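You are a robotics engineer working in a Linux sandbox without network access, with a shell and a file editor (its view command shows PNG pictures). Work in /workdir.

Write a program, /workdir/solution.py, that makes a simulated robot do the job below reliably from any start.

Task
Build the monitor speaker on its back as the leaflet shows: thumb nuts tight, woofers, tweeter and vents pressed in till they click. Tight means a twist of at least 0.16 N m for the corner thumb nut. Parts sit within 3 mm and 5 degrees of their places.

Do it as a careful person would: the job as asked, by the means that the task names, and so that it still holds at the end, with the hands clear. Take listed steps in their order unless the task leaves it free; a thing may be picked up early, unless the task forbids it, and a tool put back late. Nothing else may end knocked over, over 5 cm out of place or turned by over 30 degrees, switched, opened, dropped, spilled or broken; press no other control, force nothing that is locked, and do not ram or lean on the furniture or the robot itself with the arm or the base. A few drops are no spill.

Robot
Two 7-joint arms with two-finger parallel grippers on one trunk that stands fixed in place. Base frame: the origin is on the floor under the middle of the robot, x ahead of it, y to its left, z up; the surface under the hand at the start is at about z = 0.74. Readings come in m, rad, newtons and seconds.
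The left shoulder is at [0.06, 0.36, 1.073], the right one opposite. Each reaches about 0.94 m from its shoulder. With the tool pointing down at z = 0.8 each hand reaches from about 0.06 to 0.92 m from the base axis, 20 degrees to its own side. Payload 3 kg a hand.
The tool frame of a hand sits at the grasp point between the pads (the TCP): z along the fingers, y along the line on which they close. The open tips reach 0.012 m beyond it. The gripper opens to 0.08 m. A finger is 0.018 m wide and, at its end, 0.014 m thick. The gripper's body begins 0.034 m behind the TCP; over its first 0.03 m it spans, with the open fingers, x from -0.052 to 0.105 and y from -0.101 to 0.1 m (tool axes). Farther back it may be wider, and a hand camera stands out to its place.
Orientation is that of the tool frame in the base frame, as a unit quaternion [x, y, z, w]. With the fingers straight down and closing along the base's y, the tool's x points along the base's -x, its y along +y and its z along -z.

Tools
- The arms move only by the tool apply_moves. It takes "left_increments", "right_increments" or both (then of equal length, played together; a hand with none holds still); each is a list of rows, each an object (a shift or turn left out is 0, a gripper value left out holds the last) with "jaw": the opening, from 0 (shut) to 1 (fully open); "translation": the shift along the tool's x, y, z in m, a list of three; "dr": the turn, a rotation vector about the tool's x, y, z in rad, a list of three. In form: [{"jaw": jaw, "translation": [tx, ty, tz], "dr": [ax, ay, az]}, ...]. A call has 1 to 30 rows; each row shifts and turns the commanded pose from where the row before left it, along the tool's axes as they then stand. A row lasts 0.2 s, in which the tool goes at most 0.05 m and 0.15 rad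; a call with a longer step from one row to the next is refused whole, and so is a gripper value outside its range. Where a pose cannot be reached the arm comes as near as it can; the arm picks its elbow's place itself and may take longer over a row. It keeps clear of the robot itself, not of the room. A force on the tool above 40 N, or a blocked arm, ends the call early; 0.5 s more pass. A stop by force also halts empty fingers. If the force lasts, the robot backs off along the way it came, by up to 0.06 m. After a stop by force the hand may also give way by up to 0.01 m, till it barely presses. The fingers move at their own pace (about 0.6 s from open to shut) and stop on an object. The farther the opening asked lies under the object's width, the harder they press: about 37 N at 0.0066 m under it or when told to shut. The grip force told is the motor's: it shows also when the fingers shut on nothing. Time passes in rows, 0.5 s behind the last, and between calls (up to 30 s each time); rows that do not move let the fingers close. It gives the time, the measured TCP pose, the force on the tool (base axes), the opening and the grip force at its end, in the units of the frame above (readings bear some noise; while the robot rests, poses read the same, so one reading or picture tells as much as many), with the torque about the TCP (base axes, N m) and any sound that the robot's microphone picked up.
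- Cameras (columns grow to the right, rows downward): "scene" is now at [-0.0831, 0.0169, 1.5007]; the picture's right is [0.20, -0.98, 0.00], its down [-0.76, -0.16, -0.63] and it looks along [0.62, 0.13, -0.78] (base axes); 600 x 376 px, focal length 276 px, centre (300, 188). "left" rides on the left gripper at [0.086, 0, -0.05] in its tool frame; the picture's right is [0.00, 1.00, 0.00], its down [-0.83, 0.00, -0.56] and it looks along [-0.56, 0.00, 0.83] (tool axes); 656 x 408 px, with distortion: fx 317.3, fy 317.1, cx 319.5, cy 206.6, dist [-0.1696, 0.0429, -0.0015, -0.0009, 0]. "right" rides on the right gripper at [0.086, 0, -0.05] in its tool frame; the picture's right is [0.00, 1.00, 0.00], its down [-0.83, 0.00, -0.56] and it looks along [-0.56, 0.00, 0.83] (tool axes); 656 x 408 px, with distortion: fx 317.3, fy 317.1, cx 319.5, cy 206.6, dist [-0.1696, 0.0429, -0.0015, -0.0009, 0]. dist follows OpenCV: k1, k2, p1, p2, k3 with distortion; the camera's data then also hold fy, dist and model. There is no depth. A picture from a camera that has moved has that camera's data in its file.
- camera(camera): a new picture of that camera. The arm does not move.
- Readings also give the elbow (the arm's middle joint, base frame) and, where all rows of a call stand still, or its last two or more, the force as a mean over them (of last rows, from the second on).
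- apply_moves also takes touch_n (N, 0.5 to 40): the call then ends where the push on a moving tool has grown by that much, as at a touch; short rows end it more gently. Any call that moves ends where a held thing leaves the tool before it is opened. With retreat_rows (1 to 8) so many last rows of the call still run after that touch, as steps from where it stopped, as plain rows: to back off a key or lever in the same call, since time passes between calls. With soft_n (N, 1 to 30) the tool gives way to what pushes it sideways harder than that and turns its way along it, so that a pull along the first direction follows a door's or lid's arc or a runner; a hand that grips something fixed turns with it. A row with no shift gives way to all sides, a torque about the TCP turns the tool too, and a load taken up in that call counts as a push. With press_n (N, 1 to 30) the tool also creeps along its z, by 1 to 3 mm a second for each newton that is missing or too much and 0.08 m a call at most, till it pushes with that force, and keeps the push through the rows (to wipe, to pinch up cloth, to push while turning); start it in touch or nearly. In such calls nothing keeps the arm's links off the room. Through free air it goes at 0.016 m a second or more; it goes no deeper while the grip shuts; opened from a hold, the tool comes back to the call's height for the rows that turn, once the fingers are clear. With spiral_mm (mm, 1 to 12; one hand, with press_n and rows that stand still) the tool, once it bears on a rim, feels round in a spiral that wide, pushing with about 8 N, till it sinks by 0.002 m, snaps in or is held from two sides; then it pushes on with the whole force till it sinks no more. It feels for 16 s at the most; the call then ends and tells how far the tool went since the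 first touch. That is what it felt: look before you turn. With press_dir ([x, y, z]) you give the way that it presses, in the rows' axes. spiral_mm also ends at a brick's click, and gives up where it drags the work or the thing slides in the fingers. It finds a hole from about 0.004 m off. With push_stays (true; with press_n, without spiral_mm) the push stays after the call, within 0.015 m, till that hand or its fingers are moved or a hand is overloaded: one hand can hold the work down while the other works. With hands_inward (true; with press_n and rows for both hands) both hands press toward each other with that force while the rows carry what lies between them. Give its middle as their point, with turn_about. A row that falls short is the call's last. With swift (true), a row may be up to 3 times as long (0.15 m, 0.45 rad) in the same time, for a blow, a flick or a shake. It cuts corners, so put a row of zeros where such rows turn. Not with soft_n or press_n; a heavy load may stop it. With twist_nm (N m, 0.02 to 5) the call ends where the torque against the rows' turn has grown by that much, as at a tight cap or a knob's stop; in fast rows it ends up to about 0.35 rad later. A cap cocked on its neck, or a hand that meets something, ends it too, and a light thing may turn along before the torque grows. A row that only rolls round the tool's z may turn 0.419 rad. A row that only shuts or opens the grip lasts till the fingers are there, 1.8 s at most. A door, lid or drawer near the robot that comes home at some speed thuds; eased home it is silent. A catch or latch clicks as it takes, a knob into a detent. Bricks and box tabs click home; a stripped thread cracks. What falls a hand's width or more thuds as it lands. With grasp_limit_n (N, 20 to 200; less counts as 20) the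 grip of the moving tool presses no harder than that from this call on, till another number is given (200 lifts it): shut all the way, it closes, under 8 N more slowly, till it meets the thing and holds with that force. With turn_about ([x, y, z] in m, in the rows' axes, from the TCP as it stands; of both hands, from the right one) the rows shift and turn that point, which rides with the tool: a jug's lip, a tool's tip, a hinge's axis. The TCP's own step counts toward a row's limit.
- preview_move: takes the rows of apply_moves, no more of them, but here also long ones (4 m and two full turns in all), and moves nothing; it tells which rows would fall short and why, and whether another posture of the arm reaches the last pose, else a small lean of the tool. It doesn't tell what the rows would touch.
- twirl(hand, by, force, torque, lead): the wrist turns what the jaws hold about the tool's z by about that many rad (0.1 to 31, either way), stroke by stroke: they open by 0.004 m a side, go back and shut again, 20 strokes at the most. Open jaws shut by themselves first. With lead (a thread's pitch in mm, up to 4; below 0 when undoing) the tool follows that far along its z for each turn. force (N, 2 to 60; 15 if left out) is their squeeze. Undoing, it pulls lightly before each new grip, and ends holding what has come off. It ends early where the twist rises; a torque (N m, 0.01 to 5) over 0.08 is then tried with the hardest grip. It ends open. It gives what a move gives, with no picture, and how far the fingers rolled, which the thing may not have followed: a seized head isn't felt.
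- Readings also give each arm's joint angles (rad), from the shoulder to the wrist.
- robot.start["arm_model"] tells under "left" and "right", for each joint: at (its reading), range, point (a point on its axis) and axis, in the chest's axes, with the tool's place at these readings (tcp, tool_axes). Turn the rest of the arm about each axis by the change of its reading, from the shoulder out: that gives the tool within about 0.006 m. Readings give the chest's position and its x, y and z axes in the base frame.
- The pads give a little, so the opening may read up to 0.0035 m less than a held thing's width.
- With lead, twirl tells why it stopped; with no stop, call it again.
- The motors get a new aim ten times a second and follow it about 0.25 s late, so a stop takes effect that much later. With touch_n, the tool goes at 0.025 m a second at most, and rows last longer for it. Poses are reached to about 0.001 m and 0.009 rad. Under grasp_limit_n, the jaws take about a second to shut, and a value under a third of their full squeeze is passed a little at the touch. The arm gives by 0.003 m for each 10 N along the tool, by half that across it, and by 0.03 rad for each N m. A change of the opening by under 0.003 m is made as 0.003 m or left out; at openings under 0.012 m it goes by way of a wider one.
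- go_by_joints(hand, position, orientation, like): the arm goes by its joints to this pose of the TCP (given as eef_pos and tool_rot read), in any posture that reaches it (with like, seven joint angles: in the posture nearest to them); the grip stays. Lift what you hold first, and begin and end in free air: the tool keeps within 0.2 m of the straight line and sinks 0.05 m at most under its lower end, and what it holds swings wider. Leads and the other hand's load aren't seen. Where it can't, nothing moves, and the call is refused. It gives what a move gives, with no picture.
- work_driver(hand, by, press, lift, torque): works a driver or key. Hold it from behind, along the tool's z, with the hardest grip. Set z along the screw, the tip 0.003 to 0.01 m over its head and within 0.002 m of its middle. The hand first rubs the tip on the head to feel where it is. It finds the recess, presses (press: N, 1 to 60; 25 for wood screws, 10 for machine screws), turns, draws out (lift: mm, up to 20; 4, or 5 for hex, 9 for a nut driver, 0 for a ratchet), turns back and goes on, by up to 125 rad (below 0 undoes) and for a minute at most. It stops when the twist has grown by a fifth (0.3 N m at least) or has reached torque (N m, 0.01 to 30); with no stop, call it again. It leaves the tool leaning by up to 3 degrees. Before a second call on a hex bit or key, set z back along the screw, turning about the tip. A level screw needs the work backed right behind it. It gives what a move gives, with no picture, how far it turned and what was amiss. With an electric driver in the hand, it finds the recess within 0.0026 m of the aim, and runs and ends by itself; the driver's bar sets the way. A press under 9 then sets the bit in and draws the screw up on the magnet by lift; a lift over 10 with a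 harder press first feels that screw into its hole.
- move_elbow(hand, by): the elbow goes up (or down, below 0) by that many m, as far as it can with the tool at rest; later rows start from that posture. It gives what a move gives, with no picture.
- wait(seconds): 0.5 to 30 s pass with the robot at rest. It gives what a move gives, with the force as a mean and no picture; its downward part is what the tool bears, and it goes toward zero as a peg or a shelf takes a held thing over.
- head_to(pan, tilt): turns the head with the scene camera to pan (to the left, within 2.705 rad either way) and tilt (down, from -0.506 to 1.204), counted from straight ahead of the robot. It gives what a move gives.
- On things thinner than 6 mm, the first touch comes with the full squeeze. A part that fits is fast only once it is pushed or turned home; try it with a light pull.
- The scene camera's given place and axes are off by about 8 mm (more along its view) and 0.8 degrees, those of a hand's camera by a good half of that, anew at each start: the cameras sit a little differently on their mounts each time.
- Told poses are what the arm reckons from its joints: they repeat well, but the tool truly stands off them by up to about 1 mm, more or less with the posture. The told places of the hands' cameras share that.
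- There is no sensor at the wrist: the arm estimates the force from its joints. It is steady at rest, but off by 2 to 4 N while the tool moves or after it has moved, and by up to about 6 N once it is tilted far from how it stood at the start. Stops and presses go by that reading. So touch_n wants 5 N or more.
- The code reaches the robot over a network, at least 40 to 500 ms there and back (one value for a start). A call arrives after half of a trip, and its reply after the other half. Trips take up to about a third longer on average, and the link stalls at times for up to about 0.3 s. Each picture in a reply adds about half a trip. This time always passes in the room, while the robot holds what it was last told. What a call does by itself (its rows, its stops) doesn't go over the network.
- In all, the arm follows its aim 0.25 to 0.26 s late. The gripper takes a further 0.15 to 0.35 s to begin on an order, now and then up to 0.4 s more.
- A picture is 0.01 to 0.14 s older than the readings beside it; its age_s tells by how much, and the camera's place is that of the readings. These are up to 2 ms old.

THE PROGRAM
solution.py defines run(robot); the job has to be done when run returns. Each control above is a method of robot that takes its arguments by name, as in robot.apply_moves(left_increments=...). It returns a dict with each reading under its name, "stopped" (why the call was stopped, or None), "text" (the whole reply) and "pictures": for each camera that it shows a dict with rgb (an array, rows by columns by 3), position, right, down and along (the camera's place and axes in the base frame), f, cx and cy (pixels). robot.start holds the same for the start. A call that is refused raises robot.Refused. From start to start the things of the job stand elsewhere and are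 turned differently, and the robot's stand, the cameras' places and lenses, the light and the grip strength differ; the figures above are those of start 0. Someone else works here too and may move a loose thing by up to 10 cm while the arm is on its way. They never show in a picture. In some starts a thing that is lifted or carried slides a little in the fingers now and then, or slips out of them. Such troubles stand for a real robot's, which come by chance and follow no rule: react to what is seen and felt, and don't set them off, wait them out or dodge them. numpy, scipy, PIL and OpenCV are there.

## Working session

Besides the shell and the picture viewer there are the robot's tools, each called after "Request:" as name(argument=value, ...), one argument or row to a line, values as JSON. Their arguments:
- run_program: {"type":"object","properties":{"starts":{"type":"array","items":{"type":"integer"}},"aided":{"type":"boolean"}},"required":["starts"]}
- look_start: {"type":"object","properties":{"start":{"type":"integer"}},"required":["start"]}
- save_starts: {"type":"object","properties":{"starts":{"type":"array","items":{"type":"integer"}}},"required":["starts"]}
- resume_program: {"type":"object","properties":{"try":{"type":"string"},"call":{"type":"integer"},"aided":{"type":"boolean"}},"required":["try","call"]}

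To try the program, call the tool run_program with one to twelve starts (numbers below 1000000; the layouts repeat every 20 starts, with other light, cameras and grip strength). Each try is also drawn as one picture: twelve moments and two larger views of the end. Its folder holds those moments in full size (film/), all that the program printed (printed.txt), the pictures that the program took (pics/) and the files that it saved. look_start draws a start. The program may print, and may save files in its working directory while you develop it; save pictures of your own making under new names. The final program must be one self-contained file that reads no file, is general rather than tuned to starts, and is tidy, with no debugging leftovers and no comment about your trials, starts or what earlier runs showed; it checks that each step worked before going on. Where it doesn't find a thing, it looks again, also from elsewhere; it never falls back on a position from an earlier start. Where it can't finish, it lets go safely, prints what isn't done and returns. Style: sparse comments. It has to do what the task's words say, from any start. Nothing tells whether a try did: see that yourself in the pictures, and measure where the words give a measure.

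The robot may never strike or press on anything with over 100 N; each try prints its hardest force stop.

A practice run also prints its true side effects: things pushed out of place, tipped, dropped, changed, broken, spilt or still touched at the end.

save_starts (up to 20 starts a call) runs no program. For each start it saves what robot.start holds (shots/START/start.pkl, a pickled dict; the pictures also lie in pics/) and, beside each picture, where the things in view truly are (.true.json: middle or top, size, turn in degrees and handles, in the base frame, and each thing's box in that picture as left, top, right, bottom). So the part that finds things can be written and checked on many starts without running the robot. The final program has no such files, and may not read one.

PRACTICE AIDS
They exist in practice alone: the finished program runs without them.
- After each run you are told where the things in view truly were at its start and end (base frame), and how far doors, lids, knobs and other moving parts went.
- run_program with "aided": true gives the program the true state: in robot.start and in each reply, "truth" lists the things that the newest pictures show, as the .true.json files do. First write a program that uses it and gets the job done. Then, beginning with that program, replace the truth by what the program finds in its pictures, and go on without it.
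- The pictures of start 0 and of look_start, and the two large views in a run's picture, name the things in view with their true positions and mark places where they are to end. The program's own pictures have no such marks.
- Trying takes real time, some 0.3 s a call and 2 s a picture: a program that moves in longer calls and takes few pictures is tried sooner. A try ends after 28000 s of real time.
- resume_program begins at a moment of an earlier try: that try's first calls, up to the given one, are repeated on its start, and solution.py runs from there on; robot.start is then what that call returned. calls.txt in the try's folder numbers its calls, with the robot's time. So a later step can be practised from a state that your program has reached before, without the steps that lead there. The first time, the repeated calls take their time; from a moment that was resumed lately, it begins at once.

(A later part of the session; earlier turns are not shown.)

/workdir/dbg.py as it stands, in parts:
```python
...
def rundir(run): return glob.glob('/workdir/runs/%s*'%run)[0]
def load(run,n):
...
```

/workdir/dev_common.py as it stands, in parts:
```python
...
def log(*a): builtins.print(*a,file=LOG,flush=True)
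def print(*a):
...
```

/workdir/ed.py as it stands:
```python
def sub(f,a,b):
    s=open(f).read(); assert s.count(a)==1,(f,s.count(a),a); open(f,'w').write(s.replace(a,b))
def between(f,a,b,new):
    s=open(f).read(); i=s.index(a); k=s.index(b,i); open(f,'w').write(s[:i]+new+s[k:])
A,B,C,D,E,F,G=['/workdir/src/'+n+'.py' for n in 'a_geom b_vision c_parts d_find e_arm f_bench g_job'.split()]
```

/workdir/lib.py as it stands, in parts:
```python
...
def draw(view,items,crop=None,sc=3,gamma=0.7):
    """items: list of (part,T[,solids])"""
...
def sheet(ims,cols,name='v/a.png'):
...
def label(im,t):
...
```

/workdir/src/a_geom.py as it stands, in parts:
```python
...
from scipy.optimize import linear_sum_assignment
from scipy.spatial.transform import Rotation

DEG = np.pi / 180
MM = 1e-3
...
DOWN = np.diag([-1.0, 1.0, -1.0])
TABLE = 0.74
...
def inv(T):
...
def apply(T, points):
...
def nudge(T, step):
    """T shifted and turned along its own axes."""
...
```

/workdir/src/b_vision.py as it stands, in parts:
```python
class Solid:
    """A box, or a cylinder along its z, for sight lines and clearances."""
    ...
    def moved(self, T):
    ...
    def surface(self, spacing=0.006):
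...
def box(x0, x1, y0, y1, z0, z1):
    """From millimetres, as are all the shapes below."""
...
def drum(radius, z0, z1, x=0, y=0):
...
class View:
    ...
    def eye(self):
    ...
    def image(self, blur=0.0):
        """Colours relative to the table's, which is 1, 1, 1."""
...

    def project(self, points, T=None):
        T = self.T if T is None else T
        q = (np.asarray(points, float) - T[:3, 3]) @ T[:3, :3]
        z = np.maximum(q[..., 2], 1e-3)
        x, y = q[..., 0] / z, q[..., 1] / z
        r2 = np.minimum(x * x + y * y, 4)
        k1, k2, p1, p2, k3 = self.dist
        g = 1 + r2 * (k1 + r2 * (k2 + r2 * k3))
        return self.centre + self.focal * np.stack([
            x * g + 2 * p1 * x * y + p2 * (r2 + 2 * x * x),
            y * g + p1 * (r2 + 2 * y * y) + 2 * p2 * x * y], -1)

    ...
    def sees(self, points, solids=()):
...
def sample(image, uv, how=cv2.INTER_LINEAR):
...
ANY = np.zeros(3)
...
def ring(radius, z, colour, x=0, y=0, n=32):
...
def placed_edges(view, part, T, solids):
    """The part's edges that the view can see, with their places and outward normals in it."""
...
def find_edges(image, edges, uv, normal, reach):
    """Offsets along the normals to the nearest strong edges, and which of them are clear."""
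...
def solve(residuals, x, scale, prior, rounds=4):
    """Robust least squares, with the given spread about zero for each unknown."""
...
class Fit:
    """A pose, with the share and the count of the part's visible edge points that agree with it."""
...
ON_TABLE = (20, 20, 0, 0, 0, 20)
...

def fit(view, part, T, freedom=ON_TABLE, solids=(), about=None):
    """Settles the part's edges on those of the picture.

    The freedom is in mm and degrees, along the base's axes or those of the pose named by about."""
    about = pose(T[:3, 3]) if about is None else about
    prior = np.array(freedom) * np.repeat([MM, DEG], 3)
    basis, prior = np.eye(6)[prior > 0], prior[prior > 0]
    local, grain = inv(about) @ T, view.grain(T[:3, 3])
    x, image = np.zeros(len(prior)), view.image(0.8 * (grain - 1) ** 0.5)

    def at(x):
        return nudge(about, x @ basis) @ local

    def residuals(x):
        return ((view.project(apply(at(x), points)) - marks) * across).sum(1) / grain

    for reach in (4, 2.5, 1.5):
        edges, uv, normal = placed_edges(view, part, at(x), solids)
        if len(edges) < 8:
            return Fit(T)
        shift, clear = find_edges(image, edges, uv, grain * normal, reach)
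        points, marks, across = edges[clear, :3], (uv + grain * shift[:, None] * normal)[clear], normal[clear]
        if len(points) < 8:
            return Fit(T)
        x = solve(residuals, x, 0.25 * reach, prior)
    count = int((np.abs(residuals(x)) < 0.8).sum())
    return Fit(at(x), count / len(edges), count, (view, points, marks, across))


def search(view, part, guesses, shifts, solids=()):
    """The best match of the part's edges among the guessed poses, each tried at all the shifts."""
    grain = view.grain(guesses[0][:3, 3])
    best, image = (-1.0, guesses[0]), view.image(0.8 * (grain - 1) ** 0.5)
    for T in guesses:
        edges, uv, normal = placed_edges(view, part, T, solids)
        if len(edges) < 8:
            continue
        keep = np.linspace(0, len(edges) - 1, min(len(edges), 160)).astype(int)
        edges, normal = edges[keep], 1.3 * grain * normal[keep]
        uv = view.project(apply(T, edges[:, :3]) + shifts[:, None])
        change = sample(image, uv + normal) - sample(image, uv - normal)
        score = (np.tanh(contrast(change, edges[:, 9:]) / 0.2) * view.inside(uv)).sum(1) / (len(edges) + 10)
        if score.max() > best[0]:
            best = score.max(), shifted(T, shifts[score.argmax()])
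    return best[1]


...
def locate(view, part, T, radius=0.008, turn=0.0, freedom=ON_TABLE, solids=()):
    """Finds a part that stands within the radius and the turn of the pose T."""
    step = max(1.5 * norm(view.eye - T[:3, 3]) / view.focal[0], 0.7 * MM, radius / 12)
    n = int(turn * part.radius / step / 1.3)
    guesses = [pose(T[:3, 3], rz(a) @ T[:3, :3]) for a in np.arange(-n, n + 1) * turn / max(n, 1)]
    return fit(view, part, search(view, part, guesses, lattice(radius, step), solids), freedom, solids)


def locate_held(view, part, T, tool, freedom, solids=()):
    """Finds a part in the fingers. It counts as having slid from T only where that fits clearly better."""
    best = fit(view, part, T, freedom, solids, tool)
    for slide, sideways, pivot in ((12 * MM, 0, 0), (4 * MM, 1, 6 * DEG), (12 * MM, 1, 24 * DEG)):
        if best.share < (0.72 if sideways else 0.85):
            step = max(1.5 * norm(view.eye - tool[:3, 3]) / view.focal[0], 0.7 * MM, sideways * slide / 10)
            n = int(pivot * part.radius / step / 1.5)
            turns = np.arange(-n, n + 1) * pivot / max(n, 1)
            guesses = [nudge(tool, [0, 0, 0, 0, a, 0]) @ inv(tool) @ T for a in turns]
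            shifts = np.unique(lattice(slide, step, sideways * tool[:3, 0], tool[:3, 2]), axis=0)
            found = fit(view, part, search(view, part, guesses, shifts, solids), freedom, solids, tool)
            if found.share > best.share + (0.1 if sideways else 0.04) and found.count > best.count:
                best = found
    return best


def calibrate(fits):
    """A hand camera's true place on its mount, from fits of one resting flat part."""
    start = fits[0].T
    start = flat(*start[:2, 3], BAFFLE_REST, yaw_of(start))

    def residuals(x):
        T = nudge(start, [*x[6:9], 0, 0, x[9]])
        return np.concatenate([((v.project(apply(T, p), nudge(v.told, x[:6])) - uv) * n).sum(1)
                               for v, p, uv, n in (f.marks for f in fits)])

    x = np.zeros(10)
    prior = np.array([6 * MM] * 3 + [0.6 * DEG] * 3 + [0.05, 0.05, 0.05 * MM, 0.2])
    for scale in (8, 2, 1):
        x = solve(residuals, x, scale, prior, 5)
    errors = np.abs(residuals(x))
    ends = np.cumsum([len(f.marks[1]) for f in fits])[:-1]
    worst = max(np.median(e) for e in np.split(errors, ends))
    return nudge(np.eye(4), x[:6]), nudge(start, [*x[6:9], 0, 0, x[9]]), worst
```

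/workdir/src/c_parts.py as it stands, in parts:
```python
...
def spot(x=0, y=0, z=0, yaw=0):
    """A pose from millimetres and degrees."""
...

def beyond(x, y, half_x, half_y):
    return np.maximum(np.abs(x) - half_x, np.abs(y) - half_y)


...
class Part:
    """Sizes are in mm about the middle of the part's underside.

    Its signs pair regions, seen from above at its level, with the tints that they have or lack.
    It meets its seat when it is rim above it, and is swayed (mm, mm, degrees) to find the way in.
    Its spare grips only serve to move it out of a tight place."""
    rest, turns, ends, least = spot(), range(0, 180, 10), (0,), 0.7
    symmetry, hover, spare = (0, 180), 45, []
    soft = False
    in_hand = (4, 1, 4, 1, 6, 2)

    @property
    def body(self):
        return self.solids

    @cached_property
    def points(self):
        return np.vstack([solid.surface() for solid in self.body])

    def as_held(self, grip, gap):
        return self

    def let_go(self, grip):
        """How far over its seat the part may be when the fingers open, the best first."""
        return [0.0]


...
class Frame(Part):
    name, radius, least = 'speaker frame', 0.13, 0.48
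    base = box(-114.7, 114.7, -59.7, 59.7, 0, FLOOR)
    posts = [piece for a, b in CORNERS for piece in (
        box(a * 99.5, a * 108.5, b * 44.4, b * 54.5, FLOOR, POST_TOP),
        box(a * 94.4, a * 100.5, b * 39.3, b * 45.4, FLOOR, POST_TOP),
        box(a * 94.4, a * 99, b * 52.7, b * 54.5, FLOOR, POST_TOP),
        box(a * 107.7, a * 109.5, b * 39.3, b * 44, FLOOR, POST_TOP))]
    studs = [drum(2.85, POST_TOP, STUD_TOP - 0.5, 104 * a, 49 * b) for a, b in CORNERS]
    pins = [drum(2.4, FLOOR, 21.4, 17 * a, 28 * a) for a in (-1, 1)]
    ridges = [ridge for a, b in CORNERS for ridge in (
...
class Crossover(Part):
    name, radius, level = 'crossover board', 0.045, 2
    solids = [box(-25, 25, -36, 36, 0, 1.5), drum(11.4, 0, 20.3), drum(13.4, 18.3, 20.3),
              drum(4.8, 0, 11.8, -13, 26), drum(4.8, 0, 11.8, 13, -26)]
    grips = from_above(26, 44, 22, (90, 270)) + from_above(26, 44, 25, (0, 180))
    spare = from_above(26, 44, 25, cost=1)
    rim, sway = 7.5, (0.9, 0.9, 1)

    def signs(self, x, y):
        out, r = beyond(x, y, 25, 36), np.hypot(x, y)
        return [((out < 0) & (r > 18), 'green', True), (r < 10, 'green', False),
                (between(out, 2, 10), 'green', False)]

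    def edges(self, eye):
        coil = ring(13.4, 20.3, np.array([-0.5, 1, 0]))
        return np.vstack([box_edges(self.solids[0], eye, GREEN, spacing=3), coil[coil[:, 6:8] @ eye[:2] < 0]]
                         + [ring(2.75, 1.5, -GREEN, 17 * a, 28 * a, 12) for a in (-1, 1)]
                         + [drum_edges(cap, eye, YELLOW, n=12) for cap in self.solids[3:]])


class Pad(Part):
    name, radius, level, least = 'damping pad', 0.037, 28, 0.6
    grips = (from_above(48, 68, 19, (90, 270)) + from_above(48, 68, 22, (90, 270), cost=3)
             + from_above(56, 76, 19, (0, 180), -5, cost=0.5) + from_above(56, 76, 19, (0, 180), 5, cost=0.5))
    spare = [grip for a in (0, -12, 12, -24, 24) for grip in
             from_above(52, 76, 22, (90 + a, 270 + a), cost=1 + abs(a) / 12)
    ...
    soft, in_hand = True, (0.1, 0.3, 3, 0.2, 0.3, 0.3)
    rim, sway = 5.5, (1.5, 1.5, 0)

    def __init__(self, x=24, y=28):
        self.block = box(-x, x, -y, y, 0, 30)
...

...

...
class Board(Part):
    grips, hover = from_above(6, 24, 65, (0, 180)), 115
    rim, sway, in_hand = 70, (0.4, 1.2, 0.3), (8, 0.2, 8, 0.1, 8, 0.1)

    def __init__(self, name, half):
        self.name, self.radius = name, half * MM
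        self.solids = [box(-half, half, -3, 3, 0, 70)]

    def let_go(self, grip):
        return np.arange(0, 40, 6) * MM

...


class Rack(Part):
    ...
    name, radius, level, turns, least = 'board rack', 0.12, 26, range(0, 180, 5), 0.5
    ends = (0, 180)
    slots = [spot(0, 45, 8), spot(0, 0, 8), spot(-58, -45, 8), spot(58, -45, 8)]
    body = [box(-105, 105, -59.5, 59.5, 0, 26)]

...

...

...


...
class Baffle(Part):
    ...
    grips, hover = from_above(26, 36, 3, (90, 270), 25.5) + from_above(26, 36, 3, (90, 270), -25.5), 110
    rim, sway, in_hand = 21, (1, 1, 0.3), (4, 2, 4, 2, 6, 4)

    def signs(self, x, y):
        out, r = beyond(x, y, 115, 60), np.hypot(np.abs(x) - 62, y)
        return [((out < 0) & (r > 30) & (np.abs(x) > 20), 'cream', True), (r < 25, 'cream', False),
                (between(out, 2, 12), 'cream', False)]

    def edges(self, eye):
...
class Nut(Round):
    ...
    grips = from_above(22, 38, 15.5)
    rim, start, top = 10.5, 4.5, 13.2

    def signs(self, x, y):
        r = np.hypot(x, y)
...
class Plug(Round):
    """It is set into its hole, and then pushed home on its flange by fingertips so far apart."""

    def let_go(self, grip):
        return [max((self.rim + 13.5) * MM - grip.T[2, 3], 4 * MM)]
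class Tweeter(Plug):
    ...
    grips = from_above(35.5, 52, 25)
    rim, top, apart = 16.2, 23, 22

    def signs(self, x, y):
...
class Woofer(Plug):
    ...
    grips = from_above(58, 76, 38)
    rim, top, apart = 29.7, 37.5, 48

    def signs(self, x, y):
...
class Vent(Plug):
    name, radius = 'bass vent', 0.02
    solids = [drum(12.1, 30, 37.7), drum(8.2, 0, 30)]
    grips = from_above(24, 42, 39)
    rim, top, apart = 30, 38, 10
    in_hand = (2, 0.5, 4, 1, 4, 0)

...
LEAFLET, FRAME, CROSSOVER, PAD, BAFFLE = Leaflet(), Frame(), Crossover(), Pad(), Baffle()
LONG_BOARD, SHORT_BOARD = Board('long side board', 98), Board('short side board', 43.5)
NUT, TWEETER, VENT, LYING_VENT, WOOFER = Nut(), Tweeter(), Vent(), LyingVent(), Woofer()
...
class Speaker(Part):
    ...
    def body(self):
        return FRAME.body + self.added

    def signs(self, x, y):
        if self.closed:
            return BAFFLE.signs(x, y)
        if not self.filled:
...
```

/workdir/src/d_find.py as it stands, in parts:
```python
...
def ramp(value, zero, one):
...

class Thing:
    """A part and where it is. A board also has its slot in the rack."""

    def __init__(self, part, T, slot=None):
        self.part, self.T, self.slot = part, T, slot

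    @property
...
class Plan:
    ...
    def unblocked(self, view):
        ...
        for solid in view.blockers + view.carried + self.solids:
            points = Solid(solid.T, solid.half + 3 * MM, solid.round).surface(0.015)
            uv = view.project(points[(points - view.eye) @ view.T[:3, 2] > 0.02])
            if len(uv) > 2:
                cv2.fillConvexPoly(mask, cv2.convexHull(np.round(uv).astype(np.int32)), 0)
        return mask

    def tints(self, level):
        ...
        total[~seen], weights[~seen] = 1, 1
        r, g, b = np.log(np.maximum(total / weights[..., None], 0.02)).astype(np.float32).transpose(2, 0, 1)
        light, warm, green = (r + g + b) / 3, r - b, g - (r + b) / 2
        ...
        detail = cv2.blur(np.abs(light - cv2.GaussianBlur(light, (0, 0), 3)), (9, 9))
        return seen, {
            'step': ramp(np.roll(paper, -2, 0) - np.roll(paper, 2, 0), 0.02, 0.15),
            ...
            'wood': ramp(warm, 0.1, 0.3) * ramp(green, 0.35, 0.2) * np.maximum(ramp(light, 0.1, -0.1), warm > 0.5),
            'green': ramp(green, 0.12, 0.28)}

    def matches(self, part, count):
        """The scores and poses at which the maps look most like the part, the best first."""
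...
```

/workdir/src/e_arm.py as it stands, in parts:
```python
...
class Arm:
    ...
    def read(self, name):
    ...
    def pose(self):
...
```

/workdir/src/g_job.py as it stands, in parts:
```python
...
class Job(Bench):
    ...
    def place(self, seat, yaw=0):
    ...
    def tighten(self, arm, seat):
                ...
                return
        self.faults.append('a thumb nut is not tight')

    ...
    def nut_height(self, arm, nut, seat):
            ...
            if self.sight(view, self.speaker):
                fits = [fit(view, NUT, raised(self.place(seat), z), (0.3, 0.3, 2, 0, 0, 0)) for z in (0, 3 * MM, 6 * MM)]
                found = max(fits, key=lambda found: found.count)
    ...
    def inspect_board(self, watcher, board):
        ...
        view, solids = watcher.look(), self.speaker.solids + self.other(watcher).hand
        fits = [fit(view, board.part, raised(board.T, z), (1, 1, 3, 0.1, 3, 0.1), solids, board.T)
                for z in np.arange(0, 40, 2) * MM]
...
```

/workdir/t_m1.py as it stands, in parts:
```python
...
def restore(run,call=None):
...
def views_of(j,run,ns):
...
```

View /workdir/v/a.png

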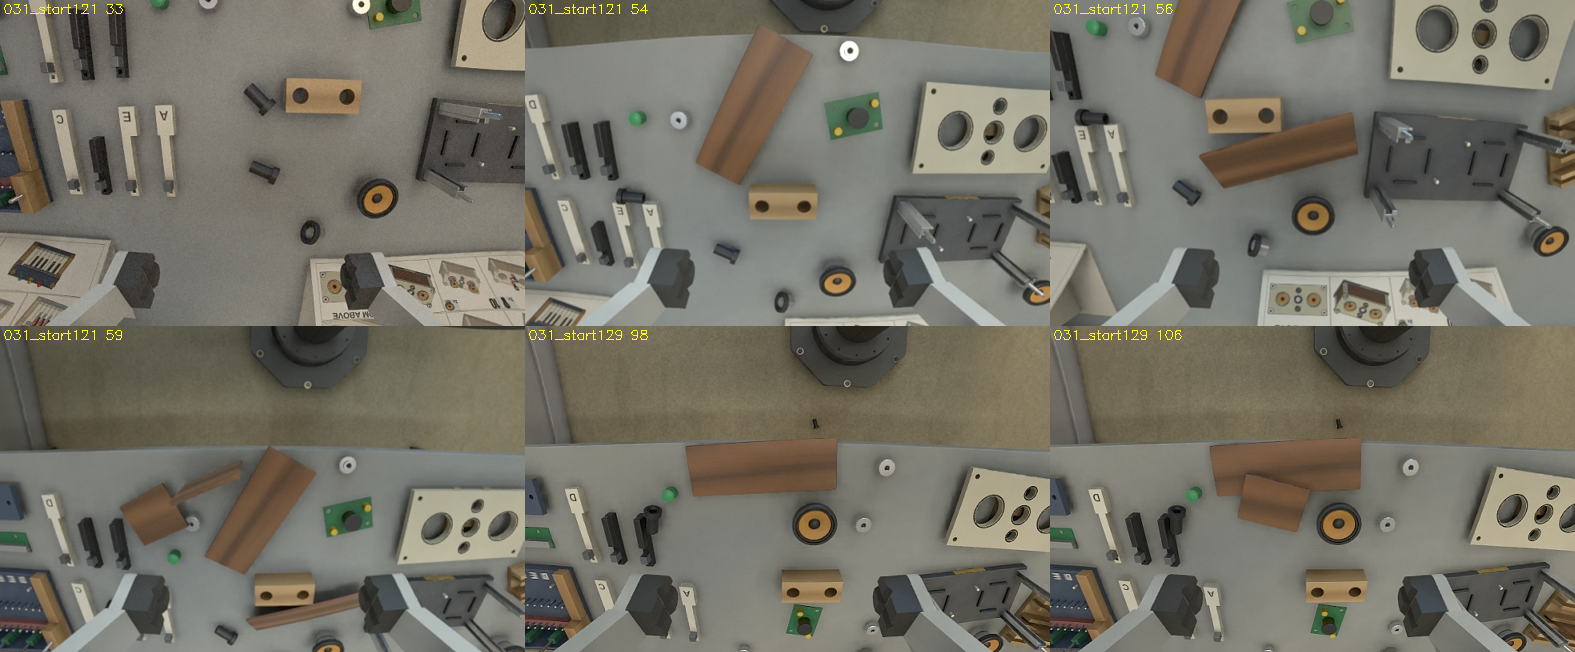

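```bash
cd /workdir && cat > t_h0.py <<'EOF'
from dbg import *
import random
random.seed(1)
# colours of seated/racked boards, rack and others in many runs
from t_m1 import restore, views_of
def logc(v,P):
    ok=v.sees(P); 
    if ok.sum()<3: return None
    c=np.log(np.maximum(sample(v.image(0.7),v.project(P[ok])[:,None])[:,0],.02)); r,g,b=c.T
    return np.c_[(r+g+b)/3,r-b,g-(r+b)/2]
for run in sorted(glob.glob('runs/02[47]_start*'))[::2]:
    run=run[5:]; 
    try: j=restore(run)
    except Exception: continue
    V=views_of(j,run,range(1,9)); out=[]
    bs=[t for t in j.loose if t.slot is not None]
    B=[];R=[]
    for a,v in V:
        for t in bs:
            for s in(-1,1):
                P=apply(t.T,[[x*t.part.radius,s*0.003,z] for x in np.linspace(-.8,.8,9) for z in (.045,.055,.062)])
                e=apply(inv(t.T),v.eye)
                if s*e[1]>0.06:
                    P=P[v.sees(P,[x for u in bs if u is not t for x in u.solids])]
                    c=logc(v,P) if len(P)>3 else None
                    if c is not None: B.append(c)
        P=apply(j.rack.T,[[x,y*MM,.0255] for x in np.linspace(-.09,.09,9) for y in(-53,-37,-8,8,37,53)])
        P=P[v.sees(P,[x for u in bs for x in u.solids])]
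        c=logc(v,P) if len(P)>3 else None
        if c is not None: R.append(c)
    f=lambda L:' '.join(str(x) for x in np.percentile(np.vstack(L),[10,50,90],axis=0).T) if L else ''
    print(run,'board',f(B),' rack',f(R))
v=load('031_start121',54)
for p in [(290,130),(305,100),(270,190),(330,250)]:
    r,g,b=np.log(v.image(1)[p[1],p[0]]); print(p,np.array([(r+g+b)/3,r-b,g-(r+b)/2]))
EOF
python t_h0.py; python dbg.py 031_start121 4 4 33r:350,255,430,325 34r:230,255,330,325 56r:220,270,300,340 54r:280,340,360,408
```

```text
024_start110 board [-1.61 -1.23 -0.83] [0.62 0.88 1.2 ] [-0.04 -0.    0.06]  rack [-0.65 -0.31 -0.1 ] [0.5  0.59 0.69] [0.03 0.06 0.08]
024_start112 board [-1.78 -1.3  -0.99] [0.66 0.85 1.14] [-0.05 -0.01  0.06]  rack [-0.89 -0.52 -0.28] [0.5  0.6  0.81] [0.03 0.06 0.09]
024_start114 board [-1.59 -1.2  -0.81] [0.53 0.73 1.08] [-0.04 -0.02  0.03]  rack [-1.05 -0.66 -0.37] [0.5  0.65 0.92] [0.03 0.07 0.13]
024_start116 board [-1.56 -1.13 -0.6 ] [0.64 0.85 1.15] [-0.04 -0.01  0.05]  rack [-1.49 -0.63 -0.23] [0.55 0.67 0.94] [0.04 0.06 0.11]
024_start118 board [-1.69 -1.2  -0.71] [0.64 0.98 1.29] [-0.04 -0.    0.07]  rack [-0.92 -0.58 -0.17] [0.48 0.65 0.86] [0.02 0.08 0.11]
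027_start120 board [-1.69 -1.2  -0.87] [0.7  0.86 1.19] [-0.01  0.02  0.08]  rack [-0.76 -0.43 -0.12] [0.49 0.61 0.73] [0.02 0.07 0.08]
027_start122 board [-1.74 -1.24 -0.56] [0.59 0.93 1.3 ] [-0.02  0.03  0.14]  rack [-1.22 -0.78 -0.31] [0.58 0.71 0.92] [0.04 0.08 0.13]
027_start124 board [-1.59 -1.24 -0.79] [0.65 0.86 1.23] [-0.04  0.    0.07]  rack [-1.11 -0.6  -0.25] [0.45 0.61 0.88] [0.01 0.06 0.11]
027_start126 board [-1.46 -1.06 -0.64] [0.66 0.81 1.09] [-0.05 -0.01  0.05]  rack [-0.88 -0.48 -0.15] [0.51 0.61 0.7 ] [0.02 0.06 0.07]
027_start128 board [-1.66 -1.1  -0.58] [0.67 0.83 1.21] [-0.02  0.01  0.08]  rack [-1.49 -0.82 -0.31] [0.57 0.73 0.98] [0.04 0.08 0.13]
(290, 130) [-0.54  0.6  -0.06]
(305, 100) [-0.51  0.49 -0.08]
(270, 190) [-0.62  0.82 -0.03]
(330, 250) [-0.02  0.63  0.07]
```

View /workdir/v/a.png

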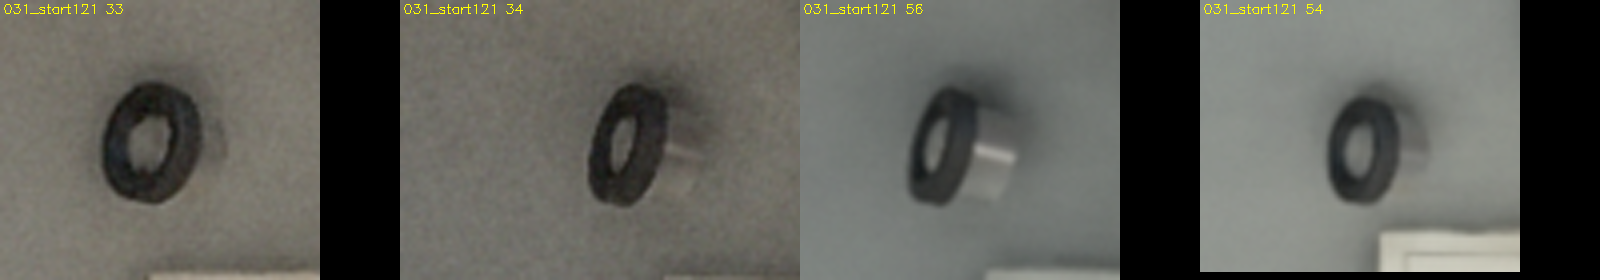

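```bash
cd /workdir && cp -r src src_bak_031 && cat > e1.py <<'EOF'
from ed import *
# ---- multi-view fit
between(B,"def fit(view, part, T","def search(",'''def edge_marks(view, image, part, T, solids, reach):
    """How many of the part's edge points the view should see, and where it shows an edge near them."""
    edges, uv, normal = placed_edges(view, part, T, solids)
    if len(edges) < 8:
        return 0, None
    grain = view.grain(T[:3, 3])
    shift, clear = find_edges(image, edges, uv, grain * normal, reach)
    marks = view, edges[clear, :3], (uv + grain * shift[:, None] * normal)[clear], normal[clear]
    return len(edges), marks if clear.sum() >= 8 else None


def fit(views, part, T, freedom=ON_TABLE, solids=(), about=None):
    """Settles the part's edges on those of the pictures.

    The freedom is in mm and degrees, along the base's axes or those of the pose named by about."""
    about = pose(T[:3, 3]) if about is None else about
    prior = np.array(freedom) * np.repeat([MM, DEG], 3)
    basis, prior = np.eye(6)[prior > 0], prior[prior > 0]
    local, x, images = inv(about) @ T, np.zeros(len(prior)), [view.smooth_at(T[:3, 3]) for view in views]

    def at(x):
        return nudge(about, x @ basis) @ local

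    def residuals(x):
        return np.concatenate([((view.project(apply(at(x), points)) - uv) * normal).sum(1) / view.grain(T[:3, 3])
                               for view, points, uv, normal in marks])

    for reach in (4, 2.5, 1.5):
        counts, marks = zip(*(edge_marks(view, image, part, at(x), solids, reach) for view, image in zip(views, images)))
        marks = [m for m in marks if m]
        if not marks:
            return Fit(T)
        x = solve(residuals, x, 0.25 * reach, prior)
    count = int((np.abs(residuals(x)) < 0.8).sum())
    return Fit(at(x), count / sum(counts), count, marks)


''')
sub(B,'''    def project(self, points, T=None):''','''    def smooth_at(self, p):
        return self.image(0.8 * (self.grain(p) - 1) ** 0.5)

    def project(self, points, T=None):''')
sub(B,"view.image(0.8 * (grain - 1) ** 0.5)\n    for T","view.smooth_at(guesses[0][:3, 3])\n    for T")
sub(B,"return fit(view, part, search(","return fit([view], part, search(")
sub(B,"best = fit(view, part, T, freedom","best = fit([view], part, T, freedom")
sub(B,"found = fit(view, part, search(","found = fit([view], part, search(")
sub(B,"(f.marks for f in fits)","(f.marks[0] for f in fits)")
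sub(B,"len(f.marks[1])","len(f.marks[0][1])")
sub(G,"fits = [fit(view, NUT,","fits = [fit([view], NUT,")
sub(G,"fits = [fit(view, board.part,","fits = [fit([view], board.part,")

# ---- parts: tint, skin, flips
sub(C,'''    Its spare grips only serve to move it out of a tight place."""
    rest, turns, ends, least = spot(), range(0, 180, 10), (0,), 0.7
    symmetry, hover, spare = (0, 180), 45, []
''','''    Its spare grips only serve to move it out of a tight place.
    Its skin is points that show its tint from any side; turned over by a flip it is the same."""
    rest, turns, ends, least = spot(), range(0, 180, 10), (0,), 0.7
    symmetry, flips, hover, spare, tint = (0, 180), [spot()], 45, [], None
''')
sub(C,'''    def as_held(self, grip, gap):
        return self

''','''    def pieces(self):
        return [(solid, self.tint) for solid in self.body]

    def as_held(self, grip, gap):
        return self

''')
sub(C,'''def beyond(x, y''','''def circles(radius, *heights, n=12):
    return np.vstack([ring(radius, z, ANY, n=n)[:, :3] for z in heights])


def grid(*axes):
    return np.array(list(product(*axes))) * MM


def either_way_up(height):
    return [spot(), pose([0, 0, height * MM], DOWN)]


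def beyond(x, y''')
sub(C,"    name, radius, least = 'speaker frame', 0.13, 0.48\n","    name, radius, least, tint = 'speaker frame', 0.13, 0.48, 'black'\n")
sub(C,"    rim, sway = 7.5, (0.9, 0.9, 1)\n","    rim, sway = 7.5, (0.9, 0.9, 1)\n    tint, skin = 'green', np.r_[grid((-23.5, 23.5), np.linspace(-34.5, 34.5, 7), [1]), grid((-12, 0, 12), (-34.5, 34.5), [1])]\n")
sub(C,"    rim, sway = 5.5, (1.5, 1.5, 0)\n","    rim, sway = 5.5, (1.5, 1.5, 0)\n    tint, skin, flips = 'felt', grid((-21, 0, 21), (-25, 0, 25), (3, 27)), either_way_up(30)\n")
sub(C,'''    rim, sway, in_hand = 70, (0.4, 1.2, 0.3), (8, 0.2, 8, 0.1, 8, 0.1)
''','''    rim, sway, in_hand = 70, (0.4, 1.2, 0.3), (8, 0.2, 8, 0.1, 8, 0.1)
    tint, flips = 'walnut', either_way_up(70)
''')
sub(C,'''        self.solids = [box(-half, half, -3, 3, 0, 70)]
''','''        self.solids = [box(-half, half, -3, 3, 0, 70)]
        self.skin = grid(np.linspace(1 - half, half - 1, 6), (-2, 2), (1, 35, 69))
''')
sub(C,"    ends = (0, 180)\n    slots","    ends, tint = (0, 180), 'walnut'\n    slots")
sub(C,'''    rim, sway, in_hand = 21, (1, 1, 0.3), (4, 2, 4, 2, 6, 4)
''','''    rim, sway, in_hand = 21, (1, 1, 0.3), (4, 2, 4, 2, 6, 4)
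    holes = [drum(27, 0, 0.1, 62 * s) for s in (-1, 1)] + [drum(11.5, 0, 0.1, 0, 36 * s) for s in (-1, 1)] + [drum(17, 0, 0.1)]
    tint, skin = 'cream', np.r_[grid(np.linspace(-113, 113, 9), (-58, 58), [0]), grid((-113, -26, 26, 113), (-20, 20), [0])]

    def pieces(self):
        return super().pieces() + [(hole, 'black') for hole in self.holes]
''')
sub(C,"    rim, start, top = 10.5, 4.5, 13.2\n","    rim, start, top = 10.5, 4.5, 13.2\n    tint, skin, flips = 'steel', circles(9.5, 1, 12), either_way_up(13.2)\n")
sub(C,'''by fingertips so far apart."""
''','''by fingertips so far apart."""
    tint = 'black'
''')
sub(C,"    rim, top, apart = 16.2, 23, 22\n","    rim, top, apart, skin = 16.2, 23, 22, circles(16.8, 17, 22)\n")
sub(C,"    rim, top, apart = 29.7, 37.5, 48\n","    rim, top, apart, skin = 29.7, 37.5, 48, circles(28, 30.5, 36)\n")
sub(C,"    rim, top, apart = 30, 38, 10\n","    rim, top, apart, skin = 30, 38, 10, np.r_[circles(11.2, 31, 37, n=8), circles(7.3, 1, 15, n=8)]\n")
sub(C,'''        return FRAME.body + self.added
''','''        return FRAME.body + self.added

    def pieces(self):
        return FRAME.pieces() + [(solid.moved(seat.T), tint) for seat in self.filled for solid, tint in seat.part.pieces()]
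''')

# ---- finding
s=open(D).read()
i=s.index("        r, g, b = np.log(np.maximum(total"); k=s.index("    def matches(")
body=s[i:k]
s=s[:i]+"        return seen, tints_of(total / weights[..., None])\n\n"+s[k:]
body='\n'.join(l[4:] for l in body.split('\n')).replace("total / weights[..., None]","colours").replace("return seen, {","return {")
body=body.replace("        'green': ramp","        'walnut': ramp(warm, 0.25, 0.45) * ramp(green - 0.05 * warm, 0.08, 0.03) * ramp(light, 0, -0.25),\n        'green': ramp")
s=s.replace("class Thing:",'def tints_of(colours):\n    """How far each pixel has each tint."""\n'+body+'''
def paint(mask, view, solid, value):
    """Fills the outline of the solid, with a margin."""
    points = Solid(solid.T, solid.half + 3 * MM, solid.round).surface(0.015)
    uv = view.project(points[(points - view.eye) @ view.T[:3, 2] > 0.02])
    if len(uv) > 2:
        cv2.fillConvexPoly(mask, cv2.convexHull(np.round(uv).astype(np.int32)), value)


class Thing:''')
open(D,'w').write(s)
between(D,"            points = Solid(solid.T, solid.half + 3 * MM, solid.round).surface(0.015)\n            uv","        return mask","            paint(mask, view, solid, 0)\n")
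sub(D,'''    """A part and where it is. A board also has its slot in the rack."""

    def __init__(self, part, T, slot=None):
        self.part, self.T, self.slot = part, T, slot
''','''    """A part and where it is: resting, askew after a fall, or lost near there. A board has its slot in the rack."""

    def __init__(self, part, T, slot=None, state='resting'):
        self.part, self.T, self.slot, self.state = part, T, slot, state
''')
open(D,'a').write('''

class Hunt:
    """Seeks a fallen part in any pose, by where its tint shows although no known thing has it there."""

    def __init__(self, views, part, things):
        self.views, self.part = views, part
        self.solids = [solid for thing in things for solid in thing.solids]
        self.pieces = sorted(((solid.moved(thing.T), tint) for thing in things for solid, tint in thing.part.pieces()),
                             key=lambda piece: piece[0].T[2, 3] + piece[0].half[2])
        self.misses = [self.miss_map(view) for view in views]
        self.hull = part.points[ConvexHull(part.points, qhull_options='QJ').vertices]

    def miss_map(self, view):
        """For each pixel, how badly it would suit the part's skin."""
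        tints, expected = tints_of(view.image(0.7)), np.full(view.rgb.shape[:2], 2, np.uint8)
        for solid, tint in self.pieces:
            paint(expected, view, solid, int(tint in (None, self.part.tint)))
        for solid in view.blockers:
            paint(expected, view, solid, 3)
        tinted = tints[self.part.tint] > 0.4
        fresh = tinted & ((expected == 0) | (expected == 2) & ((tints['bare'] < 0.5) | (self.part.tint != 'steel')))
        far = cv2.distanceTransform((~fresh).astype(np.uint8), cv2.DIST_L2, 5)
        miss = (far / (far + 1.5) + far / (far + 20)) / 2
        miss[tinted & (expected == 1) | (expected == 3)] = 0.3
        miss[[0, -1]] = miss[:, [0, -1]] = 0.5
        return miss

    def miss(self, p, turns):
        R = turns.as_matrix()
        skin = p[:, None] + np.einsum('nij,mj->nmi', R, self.part.skin - self.part.skin.mean(0))
        lowest = p[:, 2] + (R[:, 2] @ (self.hull - self.part.skin.mean(0)).T).min(1)
        seen = [sample(miss, view.project(skin)).mean(1) for view, miss in zip(self.views, self.misses)]
        return np.mean(seen, 0) + 20 * np.maximum(TABLE - lowest, 0)

    def guesses(self, middle, half, climbers=120, tries=12):
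        """Poses improved from random ones by ever smaller random steps, with their misses, the best first."""
        n = int(np.prod(half) * 1e6)
        p = np.random.uniform([*np.subtract(middle, half), TABLE], [*np.add(middle, half), TABLE + 0.13], (n, 3))
        turns = Rotation.random(n)
        best = self.miss(p, turns).argsort()[:climbers]
        for size in np.geomspace(1, 0.03, 36):
            steps = size * np.random.randn(climbers, tries, 6) * (np.arange(tries) > 0)[:, None]
            steps, best = steps.reshape(-1, 6), best.repeat(tries)
            p, turns = p[best] + 0.012 * steps[:, :3], Rotation.from_rotvec(0.35 * steps[:, 3:]) * turns[best]
            miss = self.miss(p, turns)
            best = miss.reshape(climbers, tries).argmin(1) + tries * np.arange(climbers)
        return [(miss[i], pose(p[i], turns[i].as_matrix()) @ pose(-self.part.skin.mean(0))) for i in best[miss[best].argsort()]]

    def find(self, middle, half):
        """The fit that both the tint and the edges bear out best."""
        part, tried, best = self.part, [], (0, Fit(None))
        for miss, T in self.guesses(middle, half):
            T = max((T @ flip for flip in part.flips), key=lambda T: T[2, 2])
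            hull = apply(T, self.hull)
            if len(tried) < 14 and all(tree.query(hull)[0].max() > 3 * MM for tree in tried):
                tried.append(KDTree(apply(T, part.points)))
                found = fit(self.views, part, T, [6] * 6, self.solids)
                found = fit(self.views, part, found.T, [6] * 6, self.solids)
                p, turn = apply(found.T, part.skin.mean(0)), Rotation.from_matrix(found.T[None, :3, :3])
                found.miss = self.miss(p[None], turn)[0]
                merit = found.share * found.count / (found.count + 40) * (1 - found.miss) ** 2
                best = max(best, (merit, found), key=lambda b: b[0])
        return best[1]
''')
sub(A,"from scipy.spatial.transform","from scipy.spatial import ConvexHull, KDTree\nfrom scipy.spatial.transform")
EOF
python e1.py && cat > t_h1.py <<'EOF'
from t_m1 import *
import time
names={'woofer':WOOFER,'crossover board':CROSSOVER,'damping pad':PAD,'tweeter':TWEETER,'bass vent':VENT,'thumb nut':NUT,'long side board':LONG_BOARD,'short side board':SHORT_BOARD}
ims=[]
for run in sys.argv[1:]:
    j=restore(run)
    for name,xy,ns,tr in pickle.load(open(rundir(run)+'/drops.pkl','rb')):
        V=[load(run,n) for n in ns]; part=names[name]
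        if len(V)<2 or part is NUT: continue
        t=time.time(); f=Hunt(V,part,[j.speaker,j.rack,j.leaflet]).find(xy,(.15,.15))
        if f.T is None: print(name,'none'); continue
        c=apply(f.T,(part.points.min(0)+part.points.max(0))/2)
        print(name,ns,'%.2f n%d miss %.2f'%(f.share,f.count,f.miss),'tilt %.0f'%(np.arccos(f.T[2,2])/DEG),tr and ((c-tr['centre'])*1e3,tr['tilt']),'%.1fs'%(time.time()-t))
        ims.append(label(draw(V[0],[(part,f.T)],130,2),name))
sheet(ims,6)
EOF
python t_h1.py 031_start121 031_start129
```

```text
woofer [18, 19] 1.00 n82 miss 0.02 tilt 179 None 1.2s
woofer [21, 22] 1.00 n83 miss 0.00 tilt 180 None 1.1s
crossover board [24, 25] 0.47 n100 miss 0.02 tilt 128 (array([-8.37,  4.81, 17.64]), 0) 1.4s
damping pad [27, 28] 0.66 n95 miss 0.01 tilt 56 (array([  67.16, -144.91,   29.85]), 0) 1.1s
damping pad [30, 31] 0.78 n112 miss 0.05 tilt 65 (array([ -6.17, -99.18,  19.89]), 0) 1.1s
tweeter [33, 34] 1.00 n88 miss 0.00 tilt 73 (array([-0.53,  0.52,  0.72]), 75) 1.1s
bass vent [36, 37] 0.73 n92 miss 0.01 tilt 115 (array([-102.61, -154.47,    7.37]), 82) 1.3s
bass vent [39, 40] 0.99 n142 miss 0.01 tilt 83 (array([-0.44, -0.72, -1.02]), 82) 1.3s
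woofer [33, 34] 1.00 n195 miss 0.04 tilt 0 None 1.1s
crossover board [36, 37] 0.40 n110 miss 0.02 tilt 82 (array([-22.61, -13.1 ,  32.01]), 0) 1.4s
damping pad [39, 40] 0.61 n88 miss 0.00 tilt 88 (array([ -20.51, -186.08,   28.03]), 0) 1.1s
damping pad [42, 43] 0.98 n128 miss 0.12 tilt 3 (array([-168.31,  -34.63,   -2.34]), 0) 1.1s
tweeter [45, 46] 1.00 n66 miss 0.00 tilt 178 (array([ 2.11, -2.22, 10.06]), 0) 1.1s
bass vent [48, 49] 0.48 n53 miss 0.00 tilt 139 (array([-112.18,  -19.64,  766.72]), 82) 1.3s
bass vent [51, 52] 0.62 n77 miss 0.19 tilt 86 (array([ 19.61, -20.19,  -7.62]), 83) 1.2s
```

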